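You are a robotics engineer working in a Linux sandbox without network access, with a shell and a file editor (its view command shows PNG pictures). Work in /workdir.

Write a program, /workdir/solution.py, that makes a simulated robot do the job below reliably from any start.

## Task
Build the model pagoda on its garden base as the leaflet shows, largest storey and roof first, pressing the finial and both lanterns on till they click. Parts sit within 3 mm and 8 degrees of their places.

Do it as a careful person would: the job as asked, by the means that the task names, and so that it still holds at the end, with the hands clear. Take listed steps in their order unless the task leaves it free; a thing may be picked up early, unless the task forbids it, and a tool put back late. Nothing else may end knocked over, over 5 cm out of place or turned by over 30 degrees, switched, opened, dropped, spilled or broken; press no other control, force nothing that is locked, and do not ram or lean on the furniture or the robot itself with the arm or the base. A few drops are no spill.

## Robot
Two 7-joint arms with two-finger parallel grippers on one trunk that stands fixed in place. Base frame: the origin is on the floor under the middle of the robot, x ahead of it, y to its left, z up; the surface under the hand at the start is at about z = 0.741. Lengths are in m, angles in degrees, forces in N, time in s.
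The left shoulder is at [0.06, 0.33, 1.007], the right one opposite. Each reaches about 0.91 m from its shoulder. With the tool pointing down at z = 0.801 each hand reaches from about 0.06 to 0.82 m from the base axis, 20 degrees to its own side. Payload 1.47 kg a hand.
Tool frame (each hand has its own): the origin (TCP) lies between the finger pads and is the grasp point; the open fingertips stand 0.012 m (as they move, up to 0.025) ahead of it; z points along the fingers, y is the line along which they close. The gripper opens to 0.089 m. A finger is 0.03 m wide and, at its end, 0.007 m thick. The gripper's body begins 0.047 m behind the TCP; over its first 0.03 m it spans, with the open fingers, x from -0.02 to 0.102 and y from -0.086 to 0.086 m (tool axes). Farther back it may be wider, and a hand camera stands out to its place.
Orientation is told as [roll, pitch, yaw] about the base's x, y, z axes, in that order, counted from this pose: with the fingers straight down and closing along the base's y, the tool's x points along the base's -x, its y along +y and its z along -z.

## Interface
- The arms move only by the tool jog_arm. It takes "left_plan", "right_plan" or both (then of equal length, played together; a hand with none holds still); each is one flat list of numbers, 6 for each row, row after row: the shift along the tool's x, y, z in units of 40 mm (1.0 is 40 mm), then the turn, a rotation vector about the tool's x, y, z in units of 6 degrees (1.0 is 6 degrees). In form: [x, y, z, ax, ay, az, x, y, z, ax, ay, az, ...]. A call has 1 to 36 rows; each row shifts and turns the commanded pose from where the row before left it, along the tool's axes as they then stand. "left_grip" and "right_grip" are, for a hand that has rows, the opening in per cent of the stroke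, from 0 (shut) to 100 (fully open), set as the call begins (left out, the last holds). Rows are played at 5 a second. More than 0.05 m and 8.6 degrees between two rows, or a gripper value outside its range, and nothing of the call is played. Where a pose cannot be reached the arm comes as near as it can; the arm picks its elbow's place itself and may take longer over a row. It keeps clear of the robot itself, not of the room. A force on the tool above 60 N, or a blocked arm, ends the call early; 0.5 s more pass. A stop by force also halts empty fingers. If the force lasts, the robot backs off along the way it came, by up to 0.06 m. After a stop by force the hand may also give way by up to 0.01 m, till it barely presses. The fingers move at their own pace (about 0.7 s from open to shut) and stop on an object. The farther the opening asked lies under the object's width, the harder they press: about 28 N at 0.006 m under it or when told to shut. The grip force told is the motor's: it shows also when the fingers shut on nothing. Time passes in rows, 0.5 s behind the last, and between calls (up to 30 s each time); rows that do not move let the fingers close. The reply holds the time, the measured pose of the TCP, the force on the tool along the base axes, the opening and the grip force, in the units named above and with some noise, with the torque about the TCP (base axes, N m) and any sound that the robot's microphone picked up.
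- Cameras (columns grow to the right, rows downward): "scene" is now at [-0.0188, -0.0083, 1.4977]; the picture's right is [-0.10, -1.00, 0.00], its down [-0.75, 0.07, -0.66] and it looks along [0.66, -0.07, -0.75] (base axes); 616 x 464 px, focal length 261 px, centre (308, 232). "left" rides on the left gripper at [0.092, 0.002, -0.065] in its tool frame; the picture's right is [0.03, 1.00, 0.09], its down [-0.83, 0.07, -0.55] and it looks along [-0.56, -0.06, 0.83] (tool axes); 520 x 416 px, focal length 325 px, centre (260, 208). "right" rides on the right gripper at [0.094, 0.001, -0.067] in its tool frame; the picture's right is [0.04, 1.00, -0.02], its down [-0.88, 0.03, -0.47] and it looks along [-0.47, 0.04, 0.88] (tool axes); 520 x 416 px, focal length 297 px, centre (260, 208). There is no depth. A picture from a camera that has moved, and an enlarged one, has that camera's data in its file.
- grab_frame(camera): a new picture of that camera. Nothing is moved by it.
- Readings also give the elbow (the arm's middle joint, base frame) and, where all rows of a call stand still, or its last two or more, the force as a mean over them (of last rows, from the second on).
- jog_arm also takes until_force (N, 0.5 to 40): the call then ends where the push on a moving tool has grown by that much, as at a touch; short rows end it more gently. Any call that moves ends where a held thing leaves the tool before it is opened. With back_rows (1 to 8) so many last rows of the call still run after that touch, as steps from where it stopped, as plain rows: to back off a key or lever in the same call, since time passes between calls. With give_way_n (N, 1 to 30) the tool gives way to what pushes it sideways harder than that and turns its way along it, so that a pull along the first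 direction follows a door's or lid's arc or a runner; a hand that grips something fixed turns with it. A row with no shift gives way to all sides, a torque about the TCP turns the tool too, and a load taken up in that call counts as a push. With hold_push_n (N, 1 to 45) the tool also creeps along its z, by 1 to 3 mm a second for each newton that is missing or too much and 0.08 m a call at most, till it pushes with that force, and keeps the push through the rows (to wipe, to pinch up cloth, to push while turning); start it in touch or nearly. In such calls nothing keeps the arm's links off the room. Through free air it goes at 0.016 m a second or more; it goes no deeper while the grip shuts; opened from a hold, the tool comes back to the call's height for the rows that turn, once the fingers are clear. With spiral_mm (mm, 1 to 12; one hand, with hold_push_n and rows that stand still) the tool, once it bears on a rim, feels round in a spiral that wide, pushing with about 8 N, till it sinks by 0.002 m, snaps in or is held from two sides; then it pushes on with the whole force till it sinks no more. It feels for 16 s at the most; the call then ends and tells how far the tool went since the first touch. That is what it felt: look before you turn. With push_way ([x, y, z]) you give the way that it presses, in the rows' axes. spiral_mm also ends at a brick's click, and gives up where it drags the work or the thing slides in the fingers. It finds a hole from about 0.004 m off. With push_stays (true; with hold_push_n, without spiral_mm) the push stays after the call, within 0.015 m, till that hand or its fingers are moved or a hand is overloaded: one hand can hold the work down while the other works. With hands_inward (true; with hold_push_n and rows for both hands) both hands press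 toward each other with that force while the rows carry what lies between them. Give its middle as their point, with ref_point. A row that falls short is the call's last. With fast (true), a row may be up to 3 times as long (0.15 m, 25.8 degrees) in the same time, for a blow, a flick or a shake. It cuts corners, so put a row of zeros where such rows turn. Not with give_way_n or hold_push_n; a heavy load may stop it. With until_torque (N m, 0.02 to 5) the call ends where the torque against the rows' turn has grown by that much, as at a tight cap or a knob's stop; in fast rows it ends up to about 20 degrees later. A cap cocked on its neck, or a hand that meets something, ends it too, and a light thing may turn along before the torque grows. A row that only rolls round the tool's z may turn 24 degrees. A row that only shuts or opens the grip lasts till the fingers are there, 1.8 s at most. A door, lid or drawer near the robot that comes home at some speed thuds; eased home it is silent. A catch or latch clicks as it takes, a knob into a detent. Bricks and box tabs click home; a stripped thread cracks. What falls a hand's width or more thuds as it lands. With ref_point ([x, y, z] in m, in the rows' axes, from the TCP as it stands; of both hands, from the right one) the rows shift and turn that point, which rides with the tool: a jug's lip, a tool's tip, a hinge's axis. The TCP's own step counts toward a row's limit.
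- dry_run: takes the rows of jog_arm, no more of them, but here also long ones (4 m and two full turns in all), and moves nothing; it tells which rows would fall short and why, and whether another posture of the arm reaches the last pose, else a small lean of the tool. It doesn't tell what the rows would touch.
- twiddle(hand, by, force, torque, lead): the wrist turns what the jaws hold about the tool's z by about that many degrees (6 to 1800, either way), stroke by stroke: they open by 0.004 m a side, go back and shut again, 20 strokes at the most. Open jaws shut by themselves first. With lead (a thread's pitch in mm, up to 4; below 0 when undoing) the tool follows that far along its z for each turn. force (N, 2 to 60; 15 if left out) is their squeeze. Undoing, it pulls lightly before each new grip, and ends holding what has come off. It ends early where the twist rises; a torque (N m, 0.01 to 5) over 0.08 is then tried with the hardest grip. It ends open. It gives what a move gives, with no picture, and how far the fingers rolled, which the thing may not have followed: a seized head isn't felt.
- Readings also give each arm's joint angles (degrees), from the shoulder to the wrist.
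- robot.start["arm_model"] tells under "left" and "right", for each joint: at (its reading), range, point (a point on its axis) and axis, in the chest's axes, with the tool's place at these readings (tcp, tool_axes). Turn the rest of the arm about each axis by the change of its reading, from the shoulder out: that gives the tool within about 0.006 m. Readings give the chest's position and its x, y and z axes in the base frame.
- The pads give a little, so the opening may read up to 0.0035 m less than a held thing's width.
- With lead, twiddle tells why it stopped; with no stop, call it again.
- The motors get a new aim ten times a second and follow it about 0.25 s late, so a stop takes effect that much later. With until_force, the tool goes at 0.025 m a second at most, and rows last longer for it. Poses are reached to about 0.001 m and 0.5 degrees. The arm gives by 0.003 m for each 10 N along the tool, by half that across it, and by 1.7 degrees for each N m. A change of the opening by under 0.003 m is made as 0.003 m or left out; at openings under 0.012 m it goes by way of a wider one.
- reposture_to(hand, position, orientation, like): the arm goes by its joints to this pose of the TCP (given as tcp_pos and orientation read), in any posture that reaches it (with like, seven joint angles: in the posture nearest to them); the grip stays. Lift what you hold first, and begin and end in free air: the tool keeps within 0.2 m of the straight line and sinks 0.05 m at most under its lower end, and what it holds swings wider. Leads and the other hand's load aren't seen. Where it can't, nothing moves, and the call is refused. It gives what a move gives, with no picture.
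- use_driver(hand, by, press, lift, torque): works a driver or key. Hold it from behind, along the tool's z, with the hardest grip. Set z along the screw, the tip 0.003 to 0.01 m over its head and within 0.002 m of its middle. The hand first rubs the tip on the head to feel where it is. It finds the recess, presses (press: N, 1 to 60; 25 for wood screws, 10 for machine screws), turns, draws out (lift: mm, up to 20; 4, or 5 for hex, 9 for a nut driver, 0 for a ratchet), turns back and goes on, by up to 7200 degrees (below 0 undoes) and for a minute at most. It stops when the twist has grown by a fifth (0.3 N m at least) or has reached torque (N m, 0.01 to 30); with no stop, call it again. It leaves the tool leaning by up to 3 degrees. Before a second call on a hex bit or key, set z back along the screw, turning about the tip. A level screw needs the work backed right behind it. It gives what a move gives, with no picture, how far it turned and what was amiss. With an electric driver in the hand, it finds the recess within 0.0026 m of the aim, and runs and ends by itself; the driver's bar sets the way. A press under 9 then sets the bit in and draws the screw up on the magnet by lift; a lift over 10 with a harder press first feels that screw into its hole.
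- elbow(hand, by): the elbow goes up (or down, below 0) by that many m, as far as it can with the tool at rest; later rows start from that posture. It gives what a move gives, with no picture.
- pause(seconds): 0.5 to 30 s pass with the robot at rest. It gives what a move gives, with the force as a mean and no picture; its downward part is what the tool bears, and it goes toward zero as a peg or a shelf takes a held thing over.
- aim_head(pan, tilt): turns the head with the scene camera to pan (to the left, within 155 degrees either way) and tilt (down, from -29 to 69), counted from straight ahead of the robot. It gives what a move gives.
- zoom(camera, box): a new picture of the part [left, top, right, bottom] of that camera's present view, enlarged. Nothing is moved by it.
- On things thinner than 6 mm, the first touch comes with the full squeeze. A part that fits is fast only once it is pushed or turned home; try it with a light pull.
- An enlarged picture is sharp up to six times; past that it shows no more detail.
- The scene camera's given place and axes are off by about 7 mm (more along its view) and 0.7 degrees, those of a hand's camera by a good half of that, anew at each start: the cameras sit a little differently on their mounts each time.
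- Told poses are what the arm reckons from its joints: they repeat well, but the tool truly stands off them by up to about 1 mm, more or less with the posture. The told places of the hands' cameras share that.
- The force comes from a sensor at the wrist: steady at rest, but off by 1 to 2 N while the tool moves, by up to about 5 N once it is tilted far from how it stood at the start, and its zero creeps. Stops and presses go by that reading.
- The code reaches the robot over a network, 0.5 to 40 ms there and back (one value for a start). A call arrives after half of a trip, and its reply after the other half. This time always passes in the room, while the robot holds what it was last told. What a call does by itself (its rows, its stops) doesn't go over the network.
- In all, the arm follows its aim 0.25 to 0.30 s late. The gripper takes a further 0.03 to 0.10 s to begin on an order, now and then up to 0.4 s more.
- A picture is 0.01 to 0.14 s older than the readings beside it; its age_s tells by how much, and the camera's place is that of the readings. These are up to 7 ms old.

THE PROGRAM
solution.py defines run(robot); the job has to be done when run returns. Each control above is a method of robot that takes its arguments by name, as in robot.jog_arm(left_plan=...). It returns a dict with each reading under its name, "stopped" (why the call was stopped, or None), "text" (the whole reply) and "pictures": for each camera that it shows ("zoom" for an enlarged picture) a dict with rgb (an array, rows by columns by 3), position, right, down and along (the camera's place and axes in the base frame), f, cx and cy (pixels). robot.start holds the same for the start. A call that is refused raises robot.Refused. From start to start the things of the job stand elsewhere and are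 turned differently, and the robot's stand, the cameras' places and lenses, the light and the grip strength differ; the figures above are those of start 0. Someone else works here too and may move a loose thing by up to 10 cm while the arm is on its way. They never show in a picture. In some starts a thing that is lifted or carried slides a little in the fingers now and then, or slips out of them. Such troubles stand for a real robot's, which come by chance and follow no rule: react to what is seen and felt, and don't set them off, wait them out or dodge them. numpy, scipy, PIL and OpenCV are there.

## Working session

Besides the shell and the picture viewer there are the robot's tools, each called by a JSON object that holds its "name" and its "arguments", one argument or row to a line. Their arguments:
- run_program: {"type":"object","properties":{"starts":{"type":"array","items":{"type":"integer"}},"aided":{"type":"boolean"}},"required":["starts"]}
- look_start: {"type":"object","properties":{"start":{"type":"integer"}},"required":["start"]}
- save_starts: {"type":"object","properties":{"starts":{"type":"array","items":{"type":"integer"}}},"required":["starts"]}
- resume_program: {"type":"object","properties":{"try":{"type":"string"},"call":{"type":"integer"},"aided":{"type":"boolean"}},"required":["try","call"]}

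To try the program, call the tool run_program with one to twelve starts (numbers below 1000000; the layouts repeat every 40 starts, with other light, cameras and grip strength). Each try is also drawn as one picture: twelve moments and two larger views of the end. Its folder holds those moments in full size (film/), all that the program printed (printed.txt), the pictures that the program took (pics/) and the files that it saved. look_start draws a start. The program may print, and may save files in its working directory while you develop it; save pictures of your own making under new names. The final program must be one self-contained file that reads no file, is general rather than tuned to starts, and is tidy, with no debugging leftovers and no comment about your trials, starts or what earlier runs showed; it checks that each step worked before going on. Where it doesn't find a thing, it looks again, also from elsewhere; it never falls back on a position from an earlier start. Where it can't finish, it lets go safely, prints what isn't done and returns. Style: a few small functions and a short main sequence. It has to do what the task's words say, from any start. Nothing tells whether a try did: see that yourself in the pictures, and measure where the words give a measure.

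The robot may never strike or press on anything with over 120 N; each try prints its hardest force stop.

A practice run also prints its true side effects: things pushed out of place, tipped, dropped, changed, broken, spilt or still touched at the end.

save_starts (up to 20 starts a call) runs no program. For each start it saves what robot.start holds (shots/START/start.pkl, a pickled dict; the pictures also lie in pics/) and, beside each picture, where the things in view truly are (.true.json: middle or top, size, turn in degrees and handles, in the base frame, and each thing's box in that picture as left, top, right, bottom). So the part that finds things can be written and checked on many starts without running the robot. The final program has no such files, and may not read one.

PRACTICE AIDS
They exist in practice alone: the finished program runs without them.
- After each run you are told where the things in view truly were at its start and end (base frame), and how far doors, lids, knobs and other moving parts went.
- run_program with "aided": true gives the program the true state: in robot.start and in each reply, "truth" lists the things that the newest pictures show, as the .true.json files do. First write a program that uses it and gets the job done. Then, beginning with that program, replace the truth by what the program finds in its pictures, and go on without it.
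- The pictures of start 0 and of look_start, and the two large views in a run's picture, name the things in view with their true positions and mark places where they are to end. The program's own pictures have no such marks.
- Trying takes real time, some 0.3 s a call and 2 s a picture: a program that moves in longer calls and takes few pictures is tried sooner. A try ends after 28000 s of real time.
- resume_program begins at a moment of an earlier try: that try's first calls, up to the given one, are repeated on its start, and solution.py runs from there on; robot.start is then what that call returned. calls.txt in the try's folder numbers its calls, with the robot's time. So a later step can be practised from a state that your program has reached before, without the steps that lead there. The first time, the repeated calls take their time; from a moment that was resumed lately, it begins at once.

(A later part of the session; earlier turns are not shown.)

```bash
cd /workdir && cat dev/xlib.py && cat dev/shape.py && cat mont.py tab2.py && cat dev/f5.py && cat solution.py
```

```text
import numpy as np, time, pickle
from scipy.spatial.transform import Rotation as Rot
DOWN=np.diag([-1.,1,-1])
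def rz(a): return Rot.from_euler('z',a,degrees=True).as_matrix()
def ry(a): return Rot.from_euler('y',a,degrees=True).as_matrix()
def rx(a): return Rot.from_euler('x',a,degrees=True).as_matrix()
def att(head,tilt=0):
    "camera side toward heading; fingers lean toward heading by tilt"
    return rz(head)@ry(-tilt)@np.diag([1.,-1,-1])
class X:
    def __init__(s,robot): s.r=robot; s.last=dict(robot.start); s.log=[]
    def call(s,name,**k):
        t=time.time()
        r=getattr(s.r,name)(**k)
        s.dt=time.time()-t
        for a,b in r.items():
            if a!='pictures': s.last[a]=b
        return r
    def pose(s,h):
        return np.array(s.last[h+'_tcp_pos']),Rot.from_euler('xyz',s.last[h+'_orientation'],degrees=True).as_matrix()@DOWN
    def rows(s,h,p,R,step=.04,turn=7):
        p0,R0=s.pose(h)
        rv=Rot.from_matrix(R0.T@R).as_rotvec()
        n=int(max(1,np.ceil(np.linalg.norm(p-p0)/step),np.ceil(np.degrees(np.linalg.norm(rv))/turn)))
        out=[]
        for i in range(n):
            Ri=R0@Rot.from_rotvec(rv*i/n).as_matrix()
            out.append(np.r_[Ri.T@(p-p0)/n/.04,np.degrees(rv)/n/6])
        return np.array(out)
    def go(s,h,p,R=None,grip=None,step=.04,still=0,**k):
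        p=np.array(p,float)
        if R is None: R=s.pose(h)[1]
        rows=s.rows(h,p,R,step)
        rows=np.vstack([rows,np.zeros((still,6))])
        if grip is not None: k[h+'_grip']=float(np.clip(grip/.089*100,0,100))
        for i in range(0,len(rows),36):
            r=s.call('jog_arm',**{h+'_plan':rows[i:i+36].ravel().tolist()},**k)
        q,Q=s.pose(h)
        print('go',h,np.round(p,4),'err',np.round((q-p)*1000,1),round(np.degrees(Rot.from_matrix(Q.T@R).magnitude()),2),r['stopped'],s.last[h+'_joint angles'],'F',s.last[h+'_contact_force'],'w',s.last[h+'_width'],'t',s.last['t'],round(s.dt,2))
        return r
    def repost(s,h,p,R,like=None):
        k=dict(hand=h,position=[float(v) for v in p],orientation=Rot.from_matrix(R@DOWN).as_euler('xyz',degrees=True).tolist())
        if like is not None: k['like']=[float(v) for v in like]
        try: r=s.call('reposture_to',**k)
        except s.r.Refused as e:
            print('refused',e); return None
        print('repost',s.last[h+'_tcp_pos'],s.last[h+'_joint angles'],s.last['t'],round(s.dt,2))
        return r
    def frame(s,cam,tag=''):
        r=s.call('grab_frame',camera=cam); p=dict(r['pictures'][cam])
        s.keep(p,cam,tag,r); return p
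    def keep(s,p,cam,tag,r):
        p.update(cam=cam,tag=tag,truth=r.get('truth'),poses={h:s.pose(h) for h in('left','right')},widths={h:s.last[h+'_width'] for h in('left','right')}); s.log.append(p)
    def zoom(s,cam,pic,pt,span,tag=''):
        d=np.array(pt)-pic['position']; z=d@pic['along']
        u=pic['cx']+pic['f']*(d@pic['right'])/z; v=pic['cy']+pic['f']*(d@pic['down'])/z
        H,W=pic['rgb'].shape[:2]
        hh=min(H/2,max(H/12,pic['f']*span/z/2)); hw=hh*W/H
        u=np.clip(u,hw,W-hw); v=np.clip(v,hh,H-hh)
        r=s.call('zoom',camera=cam,box=[int(round(a)) for a in (u-hw,v-hh,u+hw,v+hh)])
        p=dict(r['pictures']['zoom']); s.keep(p,cam,tag+'z',r); return p
    def save(s): pickle.dump(s.log,open('log.pkl','wb'))
import sys,pickle,numpy as np,cv2
sys.path.insert(0,'/workdir')
from mont import mont
for f in ('a_geometry','b_vision'): exec(open(f'/workdir/src/{f}.py').read())
from scipy.optimize import least_squares
np.set_printoptions(precision=3,suppress=True,linewidth=170)
def draw(view,mesh,pose,scale=1,covers=None,img=None,k=1,col=(0,255,255),count=1500):
    img=cv2.resize(view.rgb,None,fx=k,fy=k,interpolation=cv2.INTER_CUBIC) if img is None else img
    e,s=outline(view,mesh,pose,scale,covers,count)
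    for u,v in (view.project(on_edges(mesh,apply(pose,mesh.points*scale),e,s)[0])+.5)*k-.5: img[int(round(v)),int(round(u))]=col
    return img
def tri(views,pix):
    A=np.zeros((3,3));b=np.zeros(3)
    for v,p in zip(views,pix):
        d=unit(v.rays(p));M=np.eye(3)-np.outer(d,d);A+=M;b+=M@v.pose[:3,3]
    return np.linalg.solve(A,b)
def rect(view,pose,x0,x1,y0,y1,k=10,grid=5):
    "picture on the x-y plane of pose; mm"
    X,Y=np.meshgrid(np.arange(x0,x1,1/k),np.arange(y1,y0,-1/k))
    img=sample(view.rgb,view.project(apply(pose,np.stack([X,Y,0*X],-1)*MM))).copy()
    for x in range(int(np.ceil(x0/grid))*grid,int(x1),grid):
        cv2.putText(img,str(x),(int((x-x0)*k),10),0,.35,(0,255,255))
        for y in range(int(np.ceil(y0/grid))*grid,int(y1),grid):
            cv2.circle(img,(int((x-x0)*k),int((y1-y)*k)),1,(0,255,255))
            cv2.putText(img,str(y),(0,int((y1-y)*k)),0,.35,(0,255,255))
    return img
def general_fit(setup,x0,sig,reaches,count=900):
    "setup(x)-> list of (view,mesh,pose,covers) and sets view.pose"
    x=np.array(x0,float);x0=x.copy();sig=np.array(sig,float)
    for reach in reaches:
        obs=[]
        for v,m,P,cov in setup(x):
            e,s=outline(v,m,P,1,cov,count)
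            px,n=across(v,*on_edges(m,apply(P,m.points),e,s))
            d,c=edge_offsets(v,px,n,reach) if len(e) else (np.zeros(0),np.zeros(0))
            obs.append((e,s,px+n*d[:,None],n,c))
        def res(x):
            return [((v.project(on_edges(m,apply(P,m.points),e,s)[0])-t)*n).sum(1) for (v,m,P,cov),(e,s,t,n,c) in zip(setup(x),obs)]
        c=np.concatenate([o[4] for o in obs]); r0=np.concatenate(res(x))
        J=np.array([(np.concatenate(res(x+np.eye(len(x))[i]*sig[i]*1e-3))-r0)/1e-3 for i in range(len(x))]).T
        dx=np.zeros(len(x))
        for it in range(6):
            r=r0+J@dx; w=c/(1+(r/(reach*.25))**2)**2
            H=(J.T*w)@J+np.eye(len(x))*10
            dx=-np.linalg.solve(H,(J.T*w)@r0+10*(x-x0)/sig)
        x=x+dx*sig
    print('median px',[round(float(np.median(np.abs(r[o[4]>.5]))),2) for r,o in zip(res(x),obs)])
    return x
import sys,numpy as np
from PIL import Image
def mont(files,out,n=3,scale=1):
    ims=[Image.open(f).convert('RGB') if isinstance(f,str) else Image.fromarray(f) for f in files]
    w=max(i.width for i in ims);h=max(i.height for i in ims)
    S=Image.new('RGB',(w*n,h*((len(ims)+n-1)//n)))
    for k,i in enumerate(ims): S.paste(i,(k%n*w,k//n*h))
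    if scale!=1: S=S.resize((int(S.width*scale),int(S.height*scale)),Image.LANCZOS)
    S.save(out)
if __name__=='__main__':
    mont(sys.argv[4:],sys.argv[1],int(sys.argv[2]),float(sys.argv[3]))
import json,sys,collections,numpy as np
def truth(s):
    th={}
    for c in ['scene','left','right']:
        for t in json.load(open(f'/workdir/shots/{s}/pics/000_{c}.true.json'))['things']:
            th[(t['name'],tuple(t['centre']))]=t
    return list(th.values())
if __name__=='__main__':
  D=collections.defaultdict(list)
  for s in range(40):
    for t in truth(s): D[t['name']].append((s,t))
  for n,l in D.items():
    c=np.array([t['centre'] for s,t in l])
    print(n,len(l),c.min(0),c.max(0))
    print('   tilts',[(s,t['tilt']) for s,t in l if t['tilt']>0])
    print('   size',np.min([t['size'] for s,t in l],0),np.max([t['size'] for s,t in l],0))
  for s in range(40):
    T=truth(s)
    p=[t for t in T if t['name']=='heart pillar'][0]
    print(s,p['centre'],p['size'],p['foot_top_z'],[(t['name'][-6:],t['centre'][:2],t['tilt'],round((t['foot_top_z'][0]-p['foot_top_z'][0])*1000)) for t in T if t['name'] in ('spire finial','stone lantern','ringed spire')])
from f3 import *
L8=pickle.load(open('../runs/008_start10/log.pkl','rb'))
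W=[View(p,p['cam'],C[p['cam']]) for p in L8 if p['tag'] in('wide','scene')]
S=[W[0],g('grip')[0],W[9],W[5]]
if len(sys.argv)<2: mont([v.rgb for v in S],'../pics/m.png',2,1.2)
P0=shift(.6913,-.0249,.7571)@turn('z',2.2)
def T(*a): print(apply(inverse(P0),tri([S[int(u/1.2//616+2*(v/1.2//464))] for u,v in a],[(u/1.2%616,v/1.2%464) for u,v in a]))*1000)
for a in sys.argv[1:]: T(*eval(a))
import numpy as np, time, pickle
from scipy.spatial.transform import Rotation as Rot
DOWN=np.diag([-1.,1,-1])
def rz(a): return Rot.from_euler('z',a,degrees=True).as_matrix()
def ry(a): return Rot.from_euler('y',a,degrees=True).as_matrix()
def rx(a): return Rot.from_euler('x',a,degrees=True).as_matrix()
def att(head,tilt=0):
    "camera side toward heading; fingers lean toward heading by tilt"
    return rz(head)@ry(-tilt)@np.diag([1.,-1,-1])
class X:
    def __init__(s,robot): s.r=robot; s.last=dict(robot.start); s.log=[]
    def call(s,name,**k):
        t=time.time()
        r=getattr(s.r,name)(**k)
        s.dt=time.time()-t
        for a,b in r.items():
            if a!='pictures': s.last[a]=b
        return r
    def pose(s,h):
        return np.array(s.last[h+'_tcp_pos']),Rot.from_euler('xyz',s.last[h+'_orientation'],degrees=True).as_matrix()@DOWN
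    def rows(s,h,p,R,step=.04,turn=7):
        p0,R0=s.pose(h)
        rv=Rot.from_matrix(R0.T@R).as_rotvec()
        n=int(max(1,np.ceil(np.linalg.norm(p-p0)/step),np.ceil(np.degrees(np.linalg.norm(rv))/turn)))
        out=[]
        for i in range(n):
            Ri=R0@Rot.from_rotvec(rv*i/n).as_matrix()
            out.append(np.r_[Ri.T@(p-p0)/n/.04,np.degrees(rv)/n/6])
        return np.array(out)
    def go(s,h,p,R=None,grip=None,step=.04,still=0,**k):
        p=np.array(p,float)
        if R is None: R=s.pose(h)[1]
        rows=s.rows(h,p,R,step)
        rows=np.vstack([rows,np.zeros((still,6))])
        if grip is not None: k[h+'_grip']=float(np.clip(grip/.089*100,0,100))
        for i in range(0,len(rows),36):
            r=s.call('jog_arm',**{h+'_plan':rows[i:i+36].ravel().tolist()},**k)
        q,Q=s.pose(h)
        print('go',h,np.round(p,4),'err',np.round((q-p)*1000,1),round(np.degrees(Rot.from_matrix(Q.T@R).magnitude()),2),r['stopped'],s.last[h+'_joint angles'],'F',s.last[h+'_contact_force'],'w',s.last[h+'_width'],'t',s.last['t'],round(s.dt,2))
        return r
    def repost(s,h,p,R,like=None):
        k=dict(hand=h,position=[float(v) for v in p],orientation=Rot.from_matrix(R@DOWN).as_euler('xyz',degrees=True).tolist())
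        if like is not None: k['like']=[float(v) for v in like]
        try: r=s.call('reposture_to',**k)
        except s.r.Refused as e:
            print('refused',e); return None
        print('repost',s.last[h+'_tcp_pos'],s.last[h+'_joint angles'],s.last['t'],round(s.dt,2))
        return r
    def frame(s,cam,tag=''):
        r=s.call('grab_frame',camera=cam); p=dict(r['pictures'][cam])
        s.keep(p,cam,tag,r); return p
    def keep(s,p,cam,tag,r):
        p.update(cam=cam,tag=tag,truth=r.get('truth'),poses={h:s.pose(h) for h in('left','right')},widths={h:s.last[h+'_width'] for h in('left','right')}); s.log.append(p)
    def zoom(s,cam,pic,pt,span,tag=''):
        d=np.array(pt)-pic['position']; z=d@pic['along']
        u=pic['cx']+pic['f']*(d@pic['right'])/z; v=pic['cy']+pic['f']*(d@pic['down'])/z
        H,W=pic['rgb'].shape[:2]
        hh=min(H/2,max(H/12,pic['f']*span/z/2)); hw=hh*W/H
        u=np.clip(u,hw,W-hw); v=np.clip(v,hh,H-hh)
        r=s.call('zoom',camera=cam,box=[int(round(a)) for a in (u-hw,v-hh,u+hw,v+hh)])
        p=dict(r['pictures']['zoom']); s.keep(p,cam,tag+'z',r); return p
    def save(s): pickle.dump(s.log,open('log.pkl','wb'))
import itertools
from dataclasses import dataclass

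import cv2
import numpy as np
from scipy.spatial.transform import Rotation

MM = 0.001
UP = np.array([0.0, 0.0, 1.0])
HANDS = ("left", "right")


class Trouble(Exception):
    """A step did not work."""


# ---------------------------------------------------------------- poses (4 x 4 matrices)

def unit(v):
    v = np.asarray(v, float)
    return v / np.maximum(np.linalg.norm(v, axis=-1, keepdims=True), 1e-12)


def frame(position=(0, 0, 0), axes=np.eye(3)):
    pose = np.eye(4)
    pose[:3, :3], pose[:3, 3] = axes, position
    return pose


def shift(x=0.0, y=0.0, z=0.0):
    return frame((x, y, z))


def turn(axis, degrees):
    i, j = {"x": (1, 2), "y": (2, 0), "z": (0, 1)}[axis]
    pose, angle = np.eye(4), np.radians(degrees)
    pose[i, i] = pose[j, j] = np.cos(angle)
    pose[j, i], pose[i, j] = np.sin(angle), -np.sin(angle)
    return pose


def twist(v):
    """The pose given by a shift and a rotation vector."""
    return frame(v[:3], Rotation.from_rotvec(v[3:6]).as_matrix())


def untwist(pose):
    return np.r_[pose[:3, 3], Rotation.from_matrix(pose[:3, :3]).as_rotvec()]


def inverse(pose):
    return frame(-pose[:3, :3].T @ pose[:3, 3], pose[:3, :3].T)


def apply(pose, points):
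    return np.asarray(points, float) @ pose[:3, :3].T + pose[:3, 3]


def blend(a, b, share):
    return a @ twist(untwist(inverse(a) @ b) * share)


def apart(a, b):
    """Distance and angle between two poses."""
    v = untwist(inverse(a) @ b)
    return np.linalg.norm(v[:3]), np.degrees(np.linalg.norm(v[3:]))


def angle(a, b):
    return np.degrees(np.arccos(np.clip(unit(a) @ unit(b), -1, 1)))


def bearing(v):
    return np.degrees(np.arctan2(v[1], v[0]))


def wrap(degrees, period=360.0):
    return (degrees + period / 2) % period - period / 2


# ---------------------------------------------------------------- meshes

class Mesh:
    """Coloured quadrilaterals with the edges between them; 'plain' faces only hide things."""

    def __init__(self, *pieces):
        points, faces, self.colours, lined = [], [], [], []
        for piece_points, piece_faces, colours, plain in pieces:
            faces += [[i + len(points) for i in face] for face in piece_faces]
            points += list(piece_points)
            self.colours += colours
            lined += [not plain] * len(piece_faces)
        self.points, self.faces = np.array(points, float) * MM, np.array(faces)
        self.colours = np.array(self.colours)
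        corners = self.points[self.faces]
        self.normals = unit(np.cross(corners[:, 2] - corners[:, 0], corners[:, 3] - corners[:, 1]))
        shared = {}
        for k in np.flatnonzero(lined):
            for i, j in zip(faces[k], np.roll(faces[k], 1)):
                if np.abs(self.points[i] - self.points[j]).max() > 1e-7:
                    shared.setdefault((min(i, j), max(i, j)), []).append(k)
        self.edges = np.array(list(shared)).reshape(-1, 2).astype(int)
        self.sides = np.array([(k[0], k[-1]) for k in shared.values()]).reshape(-1, 2).astype(int)
        a, b = self.sides.T
        self.border = a == b
        self.sharp = ((self.normals[a] * self.normals[b]).sum(1) < 0.8) | (self.colours[a] != self.colours[b])
        self.low, self.high = self.points.min(0), self.points.max(0)


def lathe(profile, colours, sides=4, at=(0, 0), stretch=0.0):
    """Sweeps (radius, height) pairs round a square or a circle; stretch lengthens it along x."""
    phase = (np.arange(sides) + 0.5) * 2 * np.pi / sides
    ring = np.c_[np.cos(phase), np.sin(phase)] * (2 ** 0.5 if sides == 4 else 1.002)
    points = [(at[0] + r * x + stretch * np.sign(x), at[1] + r * y, z) for r, z in profile for x, y in ring]
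    faces = [[k * sides + i, k * sides + (i + 1) % sides, (k + 1) * sides + (i + 1) % sides, (k + 1) * sides + i]
             for k in range(len(profile) - 1) for i in range(sides)]
    return points, faces, list(np.repeat(np.broadcast_to(colours, len(profile) - 1), sides)), False


def patch(corners, colour, plain=False):
    return corners, [[0, 1, 2, 3]], [colour], plain
# ---------------------------------------------------------------- pictures and edge fitting

class View:
    """A picture with its camera; 'told' is the camera's pose as read, 'pose' the corrected one."""

    def __init__(self, picture, camera, correction=np.eye(4)):
        self.camera, self.rgb = camera, np.asarray(picture["rgb"])
        axes = np.c_[picture["right"], picture["down"], picture["along"]]
        self.told = frame(picture["position"], Rotation.from_matrix(axes).as_matrix())
        self.pose = self.told @ correction
        self.f, self.centre = picture["f"], np.array([picture["cx"], picture["cy"]]) - 0.5
        self.size = np.array(self.rgb.shape[1::-1])
        self.tones = cv2.GaussianBlur(np.sqrt(self.rgb.astype(np.float32) + 12) * 20, (0, 0), 0.8)
        self.covers = []

    def project(self, points):
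        p = apply(inverse(self.pose), points)
        return self.centre + self.f * p[..., :2] / np.maximum(p[..., 2:], 1e-3)

    def rays(self, pixels):
        d = (np.asarray(pixels, float) - self.centre) / self.f
        return np.concatenate([d, np.ones_like(d[..., :1])], -1) @ self.pose[:3, :3].T

    def on_level(self, pixels, height):
        d = self.rays(pixels)
        return self.pose[:3, 3] + d * (height - self.pose[2, 3]) / np.minimum(d[..., 2:], -1e-3)

    def inside(self, pixels, margin=3):
        return ((pixels >= margin) & (pixels <= self.size - 1 - margin)).all(-1)

    def pixel_size(self, point):
        return apply(inverse(self.pose), point)[2] / self.f


def sample(image, pixels):
    flat = np.asarray(pixels, np.float32).reshape(len(pixels), -1, 2)
    values = cv2.remap(image, flat, None, cv2.INTER_LINEAR, borderMode=cv2.BORDER_REPLICATE)
    return values.reshape(np.shape(pixels)[:-1] + image.shape[2:])


def first_hit(quads, rays):
    """Depth and index of the nearest quadrilateral that each ray meets from its front (camera frame, z = 1)."""
    depth, index = np.full(len(rays), np.inf), np.full(len(rays), -1)
    normals = np.cross(quads[:, 2] - quads[:, 0], quads[:, 3] - quads[:, 1])
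    offsets = (normals * quads.mean(1)).sum(1)
    flat = quads[..., :2] / np.maximum(quads[..., 2:], 1e-3)
    near = np.flatnonzero((offsets < 0) & (quads[..., 2].max(1) > 0.01)
                          & (flat.max(1) >= rays[:, :2].min(0, initial=9)).all(1)
                          & (flat.min(1) <= rays[:, :2].max(0, initial=-9)).all(1))
    if len(near):
        walls = np.cross(quads[near], np.roll(quads[near], -1, 1))
        within = np.logical_and.reduce([rays @ walls[:, k].T <= 1e-15 for k in range(4)])
        ray, face = np.nonzero(within)
        face = near[face]
        hits = offsets[face] / np.minimum((normals[face] * rays[ray]).sum(1), -1e-15)
        order = np.argsort(-hits)
        depth[ray[order]], index[ray[order]] = hits[order], face[order]
    return depth, index


def seen_from(view, points, quads, slack):
    """Which of the points (base frame) no quadrilateral hides."""
    to_camera = inverse(view.pose)
    p = apply(to_camera, points)
    return first_hit(apply(to_camera, quads), p / np.maximum(p[:, 2:], 1e-3))[0] > p[:, 2] - slack


def outline(view, mesh, pose, scale, covers=None, count=500):
    """Points along the edges that the view shows of a mesh, as edge numbers and shares of their length."""
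    eye = apply(inverse(pose), view.pose[:3, 3]) / scale
    facing = (mesh.normals * unit(eye - mesh.points[mesh.faces[:, 0]])).sum(1)
    a, b = (facing > 0)[mesh.sides.T]
    edges = np.flatnonzero((a != b) | (mesh.sharp & a) | mesh.border)
    points = apply(pose, mesh.points * scale)
    ends = view.project(points)[mesh.edges[edges]]
    run = np.r_[0, np.cumsum(np.minimum(np.linalg.norm(ends[:, 1] - ends[:, 0], axis=1), 2000) + 1e-9)]
    stops = np.arange(0.7, run[-1], max(2.0, run[-1] / count))
    k = np.searchsorted(run, stops) - 1
    edges, shares = edges[k], (stops - run[k]) / (run[k + 1] - run[k])
    spots = on_edges(mesh, points, edges, shares)[0]
    keep = view.inside(view.project(spots))
    keep[keep] = seen_from(view, spots[keep], points[mesh.faces], 0.4 * MM)
    if covers is not None and len(covers):
        keep[keep] = seen_from(view, spots[keep], covers, 1.5 * MM)
    return edges[keep], shares[keep]


def on_edges(mesh, points, edges, shares):
    a, b = points[mesh.edges[edges].T]
    return a + (b - a) * shares[:, None], unit(b - a)


def across(view, points, tangents):
    """Pixels of edge points, and the directions across the edges in the picture."""
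    pixels = view.project(points)
    along = unit(view.project(points + tangents * 1e-4) - pixels)
    return pixels, along[:, ::-1] * (1, -1)


def edge_offsets(view, pixels, normals, reach):
    """How far along each normal the likeliest edge lies (pixels), and how clear it is (0 to 1)."""
    steps = np.arange(-int(reach) - 3, int(reach) + 4)
    sideways = normals[:, ::-1] * (1, -1)
    grid = (pixels[:, None, None] + steps[:, None, None] * normals[:, None, None]
            + np.array([-3, -1.5, 0, 1.5, 3])[:, None] * sideways[:, None, None])
    tones = sample(view.tones, grid)
    slope = np.linalg.norm((tones[:, 2:] - tones[:, :-2]).mean(2), axis=2) / 2
    skew = np.linalg.norm(tones[:, 1:-1, 3] - tones[:, 1:-1, 1], axis=2) / 3
    before, here, after = slope[:, :-2], slope[:, 1:-1], slope[:, 2:]
    clear = here ** 2 / (here ** 2 + 9 + 6 * skew[:, 1:-1] ** 2) * ((here >= before) & (here > after))
    places = steps[2:-2] + np.clip(0.5 * (after - before) / np.maximum(2 * here - before - after, 1e-6), -1, 1)
    best = (clear * here ** 0.25 * np.exp(-(places / reach) ** 2)).argmax(1)
    rows = np.arange(len(pixels))
    return places[rows, best], clear[rows, best]
# ---------------------------------------------------------------- arm kinematics

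def attitude(heading, tilt=0.0):
    """Tool axes with the camera's side toward the heading and the fingers leaning that way from straight down."""
    return turn("z", heading) @ turn("y", -tilt) @ turn("x", 180)


class Kinematics:
    """Forward and inverse kinematics of one arm, for many postures at a time (degrees)."""

    def __init__(self, model, chest):
        self.axes = unit(np.array(model["axis"]) @ chest[:3, :3].T)
        self.points = apply(chest, model["point"])
        self.tool = chest @ frame(model["tcp"], Rotation.from_matrix(np.array(model["tool_axes"]).T).as_matrix())
        self.points, self.axes, self.tool = (v[0] for v in self.chain(-np.array([model["at"]])))
        self.sense = np.sign(self.axes[0, 2])
        self.low = np.maximum(np.array(model["range"])[:, 0] + 6, [-110, -70, -75, 38, -100, -75, -180])
        self.high = np.minimum(np.array(model["range"])[:, 1] - 6, [110, 110, 75, 168, 100, 125, 180])

    def chain(self, joints):
        """Places and axes of the joints, and the tool's pose."""
        pose, points, axes = np.tile(np.eye(4), (len(joints), 1, 1)), [], []
        for axis, point, angles in zip(self.axes, self.points, np.radians(joints).T):
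            points.append(pose[:, :3, :3] @ point + pose[:, :3, 3])
            axes.append(pose[:, :3, :3] @ axis)
            step = np.tile(np.eye(4), (len(joints), 1, 1))
            step[:, :3, :3] = Rotation.from_rotvec(angles[:, None] * axis).as_matrix()
            step[:, :3, 3] = point - step[:, :3, :3] @ point
            pose = pose @ step
        return np.stack(points, 1), np.stack(axes, 1), pose @ self.tool

    def easy_posture(self, poses):
        """A posture with the elbow up and the wrist untwisted that roughly suits each pose."""
        reach = poses[:, :3, 3] - 0.25 * poses[:, :3, 2] - self.points[0]
        outward = np.degrees(np.arctan2(reach[:, 1], reach[:, 0]))
        heading = np.degrees(np.arctan2(poses[:, 0, 1], -poses[:, 1, 1]))
        lean = np.degrees(np.arctan2((poses[:, :2, 2] * unit(reach[:, :2])).sum(1), -poses[:, 2, 2]))
        joints = np.tile([0.0, 25, 0, 90, 0, 65, 0], (len(poses), 1))
        joints[:, 0], joints[:, 6] = self.sense * outward, self.sense * wrap(outward - heading)
        joints[:, 5] -= lean
        return joints

    def solve(self, poses, seeds=None):
        """Postures that reach the poses, and whether each does."""
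        poses = np.array(poses)
        wished = self.easy_posture(poses) if seeds is None else np.array(np.broadcast_to(seeds, (len(poses), 7)))
        joints, stiffness = np.clip(wished, self.low, self.high), np.array([0.5, 0, 1, 0, 0.6, 0, 0])
        for pull in [3e-3] * 10 + [3e-4] * 6 + [0] * 8:
            points, axes, tool = self.chain(joints)
            turns = Rotation.from_matrix(poses[:, :3, :3] @ tool[:, :3, :3].transpose(0, 2, 1)).as_rotvec()
            miss = np.c_[poses[:, :3, 3] - tool[:, :3, 3], 0.3 * turns]
            jacobian = np.concatenate([np.cross(axes, tool[:, None, :3, 3] - points), 0.3 * axes], 2)
            normal = jacobian @ jacobian.transpose(0, 2, 1) + np.diag(pull * stiffness + pull / 3 + 2e-5)
            drive = jacobian @ miss[..., None] + (pull * stiffness * np.radians(wished - joints))[..., None]
            step = np.degrees(np.linalg.solve(normal, drive)[..., 0])
            joints = np.clip(joints + step / np.maximum(1, np.abs(step).max(1, keepdims=True) / 25),
                             self.low, self.high)
        return joints, np.linalg.norm(miss, axis=1) < 0.5 * MM
def run(robot):
    x=X(robot)
    chest=frame(robot.start['chest position'],np.array(robot.start['chest axes']).T)
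    K={h:Kinematics(robot.start['arm_model'][h],chest) for h in HANDS}
    def rp(h,T):
        t=time.time(); q,ok=K[h].solve([T]); print('ik',q[0].round(0),ok,round(time.time()-t,3))
        if ok[0]:
            r=x.repost(h,T[:3,3],T[:3,:3],like=q[0])
            print('   err',(untwist(inverse(T)@frame(*x.pose(h)))*[1e3,1e3,1e3,57,57,57]).round(1),'fk',(untwist(inverse(K[h].chain([x.last[h+'_joint angles']])[2][0])@frame(*x.pose(h)))*[1e3,1e3,1e3,57,57,57]).round(1))
            return r
    rp('left',shift(.36,.4,1.1)@attitude(0)); rp('right',shift(.36,-.4,1.1)@attitude(0))
    parts=[('spire',[.531,-.19,.769],.05),('rod',[.743,-.41,.995],.08),('stair',[.671,-.402,.764],.045),('lant',[.738,-.265,.776],.05),('finial',[.654,-.369,.769],.04),('block',[.684,-.208,.763],.04),('st4',[.583,-.299,.773],.06)]
    for T in (shift(.62,-.4,.93)@attitude(0,90),shift(.72,-.33,1.05)@attitude(100,0),shift(.62,-.33,.88)@attitude(80,0),shift(.6,-.36,.86)@attitude(-100,0),shift(.45,-.2,.79)@attitude(15,30)):
        rp('right',T); p=x.frame('right','wide')
        for n,c,s in parts:
            if View(p,'right').inside(View(p,'right').project(c),20): x.zoom('right',p,c,s,n)
    x.save()
    rp('right',shift(.45,-.2,.9)@attitude(15,30))
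    rp('right',shift(.6,-.14,.83)@attitude(50,0))
    rp('right',shift(.61,-.026,.81)@attitude(0,0))
    print('fine')
    T=np.array([.62,-.07,.9]);R=att(30)
    rp('right',frame(T,R))
    def pr(t): print(t,np.round(R.T@(x.pose('right')[0]-T)*1000,1),x.last['right_orientation'],x.last['right_joint angles'])
    for i in range(2):
        x.call('jog_arm',right_plan=[0]*6); pr('zero')
    for i in range(6): x.go('right',T,R)
    for i in range(10):
        x.call('jog_arm',right_plan=[0,0,.05,0,0,0]); T[2]-=.002; pr('down')
    for i in range(16):
        x.call('jog_arm',right_plan=[.0075*(1 if i<8 else -1),0,0,0,0,0]); pr('side')
    for i in range(10):
        x.call('jog_arm',right_plan=[0,.0075*(1 if i<5 else -1),0,0,0,0]); pr('sidey')
    for i in range(3):
        x.call('jog_arm',right_plan=[0,0,-1,0,0,0]); x.call('jog_arm',right_plan=[0,0,.25,0,0,0]*4); pr('updown')
    print(' '*1600)
```

```bash
cd /workdir && cat dev/f2.py dev/f3.py dev/f4.py dev/env.py; cd dev; python3 f5.py "((393,112),(1270,568))" "((397,226),(246,658))" "((541,218),(593,694))" "((552,105),(772,122))" "((544,288),(538,886))" "((541,153),(856,133))"; cat ../shots/10/pics/000_scene.true.json | head -c 1500
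```

```text
from shape import *
import functools
L=pickle.load(open('../runs/008_start10/log.pkl','rb'))
V=[View(p,p['cam']) for p in L]
g=lambda t,cam=None:[v for v,p in zip(V,L) if p['tag']==t and cam in(None,p['cam'])]
CR=np.r_[np.array([-2.869,-3.257,4.183])*MM,np.radians([-0.409,0.448,0.055])]
bn='cx gx gy gz px pz ro ri rz ch hole hch pegx pegy pegr pegz recx recy wz wo fz pch'.split()
bp=[-21.1,77.9,65.4,12,36.5,23.6,30,25.8,26.5,.3,5.2,1.3,-81.5,48.3,2.6,16.4,-58.7,14.9,9,1,23.6,.5]
@functools.lru_cache(None)
def base(p):
    cx,gx,gy,gz,px,pz,ro,ri,rz,ch,hole,hch,pegx,pegy,pegr,pegz,recx,recy,wz,wo,fz,pch=p
    return Mesh(lathe([(gy,wz),(gy,gz),(0,gz)],'gravel',at=(cx,0),stretch=gx-gy),
      lathe([(px,gz),(px,pz),(ro,pz),(ro,rz),(ri+ch,rz),(ri,fz),(hole+hch,fz),(hole,fz-hch),(hole,gz),(0,gz)],'stone'),
      *[lathe([(pegr,gz),(pegr,pegz-pch),(pegr-pch,pegz),(0,pegz)],'stone',16,at=(pegx,s*pegy)) for s in(-1,1)],
      patch([(recx,-recy,gz),(-px,-recy,gz),(-px,recy,gz),(recx,recy,gz)],'dark'))
P0=shift(.67,-.026,.757)@turn('z',2)@shift(.021)@twist([.00025,.0003,.0011,0,0,.0035])
def show(n,x): print(' '.join(f'{a}={b:.2f}' for a,b in zip(n,x)))
def pp(P): return (P[:3,3]*1000).round(1),round(bearing(P[:3,0]),1)
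for v in V:
    if v.camera=='right': v.pose=v.told@twist(CR)
if __name__=='__main__':
  V6=[View(p,'right',twist(CR)) for p in pickle.load(open('../runs/006_start10/log.pkl','rb'))]
  vs=V6[1::2]+g('basez','right')[5:]
  def setup(x): return [(v,base(tuple(x[6:])),P0@twist(x[:6]),None) for v in vs]
  x=general_fit(setup,[0]*6+bp,[.001]*3+[1e-4,1e-4,.01]+[1,1,1,.001]+[1]*18,[5,4,3,3,2]); show(bn,x[6:]); P0=P0@twist(x[:6]); print(pp(P0)); B=base(tuple(x[6:]))
  rn='e ez rw rz0 rz ri fz hole'.split()
  @functools.lru_cache(None)
  def roof(p):
    e,ez,rw,rz0,rz,ri,fz,hole=p
    return Mesh(lathe([(hole,0),(e,0),(e,ez),(rw,rz0),(rw,rz),(ri,rz),(ri-.3,fz),(hole,fz),(hole,0)],['a','a','a','r','r','r','a','a']))
  RP=[shift(x,y,.7575)@turn('z',a) for x,y,a in((.695,.243,-173),(.697,.114,-89),(.575,.263,-96),(.579,.151,156),(.735,.355,-99))]
  rp=[[e,2.5,rw,13,20,rw-2,13,10] for e,rw in zip((49.5,46,42,38,34.5),(25,22.7,20.4,18,14))]
  def mk(zoom):
    def setup(x):
        for v in V:
            if v.camera=='left': v.pose=v.told@twist(x)
        if not zoom: return [(v,m,P,None) for v in g('wide','left')[:4] for m,P in [(B,P0)]+[(roof(tuple(a)),b) for a,b in zip(rp,RP)]]
        return [(v,B,P0,None) for v in g('basez','left')[:3]]+[(v,roof(tuple(rp[k])),RP[k],None) for k in range(5) for v in g(f'roof{k+1}z')]
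    return setup
  import io,contextlib
  def quiet(*a,**k):
    with contextlib.redirect_stdout(io.StringIO()): return general_fit(*a,**k)
  best=None
  # coarse start for the left camera from the base's corners in one picture
  v=g('wide','left')[0]; e,s=outline(v,B,P0,1); px,n=across(v,*on_edges(B,apply(P0,B.points),e,s))
  sc=[(edge_offsets(v,px+(a,b),n,1)[1].mean(),a,b) for a in range(-14,15) for b in range(-14,15)]; _,a,b=max(sc)
  CL=quiet(mk(0),[0,0,0,b/v.f,-a/v.f,0],[.005]*3+[.02]*3,[4,4,3,3,2,2]); CL=quiet(mk(1),CL,[.005]*3+[.02]*3,[8,6,5])
  def setup(x):
    for v in V:
        if v.camera=='left': v.pose=v.told@twist(x[:6])
    out=[(v,B,P0,None) for v in g('basez','left')[:3]]
    for k in range(5):
        y=x[6+12*k:18+12*k]; out+=[(v,roof(tuple(y[4:])),RP[k]@twist([*y[:3],0,0,y[3]]),None) for v in g(f'roof{k+1}z')]
    return out
  x=general_fit(setup,np.r_[CL,np.ravel([[0]*4+p for p in rp])],[.003]*3+[.01]*3+([.002,.002,1e-6,.02]+[1.5]*8)*5,[7,6,5,4,3,2],400)
  print('CL',x[:6].round(5).tolist())
  for k in range(5): y=x[6+12*k:18+12*k]; show(rn,y[4:]); print(pp(RP[k]@twist([*y[:3],0,0,y[3]])))
  S=setup(x); ims=[draw(*S[i][:3]) for i in (16,17,24)]
  sn='w h cw cz cch hole hch'.split()
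  @functools.lru_cache(None)
  def storey(p):
    w,h,cw,cz,cch,hole,hch=p
    return Mesh(lathe([(hole,0),(w,0),(w,h),(cw,h),(cw,cz-cch),(cw-cch,cz),(hole+hch,cz),(hole,cz-hch),(hole,0)],list('rrrwwwww')))
  for k,(xx,y,a,w,h) in enumerate(((.576,-.215,110,25,33),(.607,-.401,22,22.4,26.5),(.597,-.141,-40,20,26.5),(.583,-.299,17,17.6,26.5),(.649,-.159,-100,15.3,26.5))):
    P=shift(xx,y,.7575)@turn('z',a)
    def setup(x): return [(v,storey(tuple(x[3:])),P@twist([*x[:2],0,0,0,x[2]]),None) for v in g(f'st{k+1}z')]
    x=quiet(setup,[0,0,0,w,h,9.3,h+5,1,5.5,1],[.002,.002,.02]+[1]*7,[8,6,5,4,3,2]); show(sn,x[3:]); S=setup(x); print(pp(S[0][2]))
    if k in(0,1,3):
        Q=S[0][2]; Q=min((Q@turn('z',90*i) for i in range(4)),key=lambda q:-q[0,1])
        ims.append(rect(S[3][0],Q@shift(0,-x[3]*MM)@turn('x',90),-27,27,-3,40,9.6))
    if k==0: ims.append(draw(*S[3][:3]))
  P=shift(.743,-.41,.7575)@turn('z',2)
  def setup(x): return [(v,Mesh(lathe([(x[3],0),(x[3],x[4]),(x[5],x[4]),(x[5],0)],'w')),P@twist([*x[:2],0,0,0,x[2]]),None) for v in g('holderz')]
  x=quiet(setup,[0,0,0,18,30,5.5],[.002,.002,.02]+[3]*3,[14,12,8,6,5,4,3,2]); print(x[3:],pp(setup(x)[0][2]), pp(inverse(P0)@setup(x)[0][2])); ims.append(draw(*setup(x)[3][:3]))
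  mont(ims,'../pics/m.png',4,.9)
from shape import *
import io,contextlib,functools
def quiet(*a,**k):
    with contextlib.redirect_stdout(io.StringIO()): return general_fit(*a,**k)
C={'right':twist(np.r_[np.array([-2.869,-3.257,4.183])*MM,np.radians([-0.409,0.448,0.055])]),'left':twist([0.00039, -0.00407, -0.00479, -0.00254, 0.00245, -0.00079]),'scene':np.eye(4)}
L=pickle.load(open('../runs/007_start10/log.pkl','rb'))
V=[View(p,p['cam'],C[p['cam']]) for p in L]
for v,p in zip(V,L): v.tool=frame(*p['poses']['right']); v.w=p['widths']['right']
g=lambda t,cam=None:[v for v,p in zip(V,L) if p['tag']==t and cam in(None,p['cam'])]
def tip(w): return .012+np.sqrt(.055**2-(w/2-.009)**2)-.04204
def facing(v,P):
    e=apply(inverse(P),v.pose[:3,3]); return P@turn('z',bearing(e)+90)@turn('x',90)
if __name__=='__main__':
  ims=[]
  G=g('grip')
  ims.append(rect(G[1],G[1].tool@turn('x',-90),-100,140,-40,260,2.1,20))
  ims.append(rect(G[3],G[3].tool@turn('z',90)@turn('x',-90),-110,110,-40,260,2.1,20))
  G=g('gripz')
  ims.append(rect(G[1],G[1].tool@shift(0,-.02)@turn('x',-90),-40,40,-35,70,6,10))
  ims.append(rect(G[4],G[4].tool@shift(.012)@turn('z',90)@turn('x',-90),-20,62,-35,70,6,10))
  print([(v.w,tip(v.w)) for v in G])
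  for n,w,zt in (('lantern',.02,.008),('finial',.013,.006),('block',.023,.005)):
    v=g(n+'z')[0]; P=v.tool@shift(0,0,tip(w)+zt)@turn('x',180)
    ims.append(rect(v,facing(v,P),-16,16,-3,39,15,2 if 0 else 5))
  v=g('stair_prez')[0]
  ims.append(rect(G[3],G[3].tool@shift(.012)@turn('z',90)@turn('x',-90),-5,77,-35,70,6,10))
  mont(ims,'../pics/m.png',4,.9)
from f3 import *
L9=pickle.load(open('../runs/009_start10/log.pkl','rb'))+[p for p in pickle.load(open('../runs/008_start10/log.pkl','rb')) if p['cam']=='right']
g9=lambda t:[View(p,'right',C['right']) for p in L9 if p['tag']==t+'z']
ims=[]
def run(tag,P,build,p0,sig,hand=None,show=(0,),yaw=.03,zs=1e-3):
    vs=g9(tag); build=functools.lru_cache(None)(build)
    hv=(g(hand[0]+'z')+g(hand[0]+'_ownz')) if hand else []
    hv=[v for i,v in enumerate(hv) if i!=1]
    def setup(x):
        m=build(tuple(x[4:4+len(p0)])); y=x[4+len(p0):]
        return [(v,m,P@twist([*x[:3],0,0,x[3]]),None) for v in vs]+[(v,m,v.tool@shift(0,0,tip(hand[1])+hand[2])@turn('x',180)@twist(y[6*i:6*i+6]),None) for i,v in enumerate(hv)]
    ps=[.002,.002,zs,yaw]; hs=([.002]*3+[.02]*3)*len(hv)
    x=quiet(setup,[0]*4+p0+[0]*6*len(hv),ps+[.001]*len(p0)+hs,[14,12,10,8,6,5])
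    x=general_fit(setup,x,ps+[sig]*len(p0)+([.0005]*3+[.02]*3)*len(hv),[5,4,3,3,2]); S=setup(x)
    print(tag,x[:3]*1000,x[4:4+len(p0)].round(2).tolist()); print((x[4+len(p0):].reshape(-1,6)*[1e3,1e3,1e3,57,57,57])[-1:])
    ims.extend(draw(*S[i][:3],count=700) for i in show); return S
lp=[(2.8,0),(8.5,0),(8.5,7.9),(4.3,9.8),(4.3,16.6),(7.6,18.5),(7.6,20.4),(5.6,20.4),(5.6,27.1),(9.3,27.1),(9.3,28.5),(2.6,33),(2.9,34.7),(.6,37.6)]
fp=[(2.4,0),(6.6,0),(6.4,8.6),(3.5,10.5),(5.9,14.4),(6.15,16.3),(5.7,18.3),(3.3,21.3),(.7,24)]
def stair(p):
    w,d,x1,x2,z1,z2,z3=p
    prof=[(d,0),(-d,0),(-d,z1),(x1,z1),(x1,z2),(x2,z2),(x2,z3),(d,z3)]
    pts=[(x,y,z) for x,z in prof for y in(-w,w)]
    return Mesh((pts,[[2*i+1,2*i,(2*i+2)%16,(2*i+3)%16] for i in range(8)],['s']*8,False),*[patch([(a,y,0),(b,y,0),(b,y,z),(a,y,z)][::1 if y<0 else -1],'s',True) for y in(-w,w) for a,b,z in((-d,x1,z1),(x1,x2,z2),(x2,d,z3))])
run('stair',shift(.671,-.402,.7575)@turn('z',-82),stair,[14.4,10.5,-5.2,0.2,6,9.7,13.3],1.,('stair',.029,.004),(0,1,-1))
S=run('spire',shift(.531,-.19,.7505),lambda p:Mesh(lathe([(2.6,0),(p[0],0),(p[0],p[1]),(p[2],p[3]),(p[4],p[5]),(p[6],p[7]),(p[8],p[7]),(p[8],0)],'s',24)),[8.5,2,7,5,6,35,5,38,2.7],1,None,(1,),1e-4)
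for i in (0,1): ims.append(rect(S[i][0],facing(S[i][0],S[i][2]),-16,16,-8,46,7.7))
mont(ims,'../pics/m.png',4,.8)
from shape import *
from tab2 import truth
ims=[]
for s in range(0,40):
    v=View(pickle.load(open(f'../shots/{s}/start.pkl','rb'))['pictures']['scene'],'scene'); T=truth(s)
    z=T[0]['foot_top_z'][0]
    im=rect(v,shift(0,0,z)@turn('z',-90),-750,750,380,1050,.4,10000); ims.append(im)
mont(ims[12:33],'../pics/m2.png',3)
[244.671 -67.544 259.312]
[115.787 -71.641 -17.351]
[  920.295 -1021.657  -716.814]
[ 243.46  -477.242  264.362]
[-165.331 -398.342   32.026]
[  33.187 -373.619  263.297]
{"time_s": 0.0, "things": [{"name": "pagoda storey", "centre": [0.576, -0.215, 0.776], "size": [0.05, 0.05, 0.038], "yaw": 110.0, "tilt": 0, "foot_top_z": [0.757, 0.796], "box": [363, 220, 388, 243]}, {"name": "pagoda roof", "centre": [0.695, 0.243, 0.767], "size": [0.099, 0.099, 0.02], "yaw": -173.0, "tilt": 0, "foot_top_z": [0.757, 0.777], "box": [209, 200, 241, 223]}, {"name": "pagoda storey", "centre": [0.607, -0.401, 0.773], "size": [0.045, 0.045, 0.032], "yaw": 22.0, "tilt": 0, "foot_top_z": [0.757, 0.789], "box": [423, 213, 446, 233]}, {"name": "pagoda roof", "centre": [0.697, 0.114, 0.767], "size": [0.092, 0.092, 0.02], "yaw": -89.0, "tilt": 0, "foot_top_z": [0.757, 0.777], "box": [250, 197, 280, 220]}, {"name": "pagoda storey", "centre": [0.597, -0.141, 0.773], "size": [0.04, 0.04, 0.032], "yaw": -40.0, "tilt": 0, "foot_top_z": [0.757, 0.789], "box": [339, 218, 359, 238]}, {"name": "pagoda roof", "centre": [0.575, 0.263, 0.767], "size": [0.084, 0.084, 0.02], "yaw": -96.0, "tilt": 0, "foot_top_z": [0.757, 0.777], "box": [195, 227, 230, 252]}, {"name": "pagoda storey", "centre": [0.583, -0.299, 0.773], "size": [0.035, 0.035, 0.032], "yaw": 17.0, "tilt": 0, "foot_top_z":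 [0.757, 0.789], "box": [394, 222, 412, 238]}, {"name": "pagoda roof", "centre": [0.579, 0.151, 0.767], "size": [0.076, 0.076, 0.02], "yaw": 156.0, "tilt": 0, "foot_top_z": [0.757, 0.777], "box": [233, 224, 268, 251]}, {"name": "pagoda storey", "centre": [0.649, -0.159, 0.773], "size": [0.031, 0.031, 0.0
```

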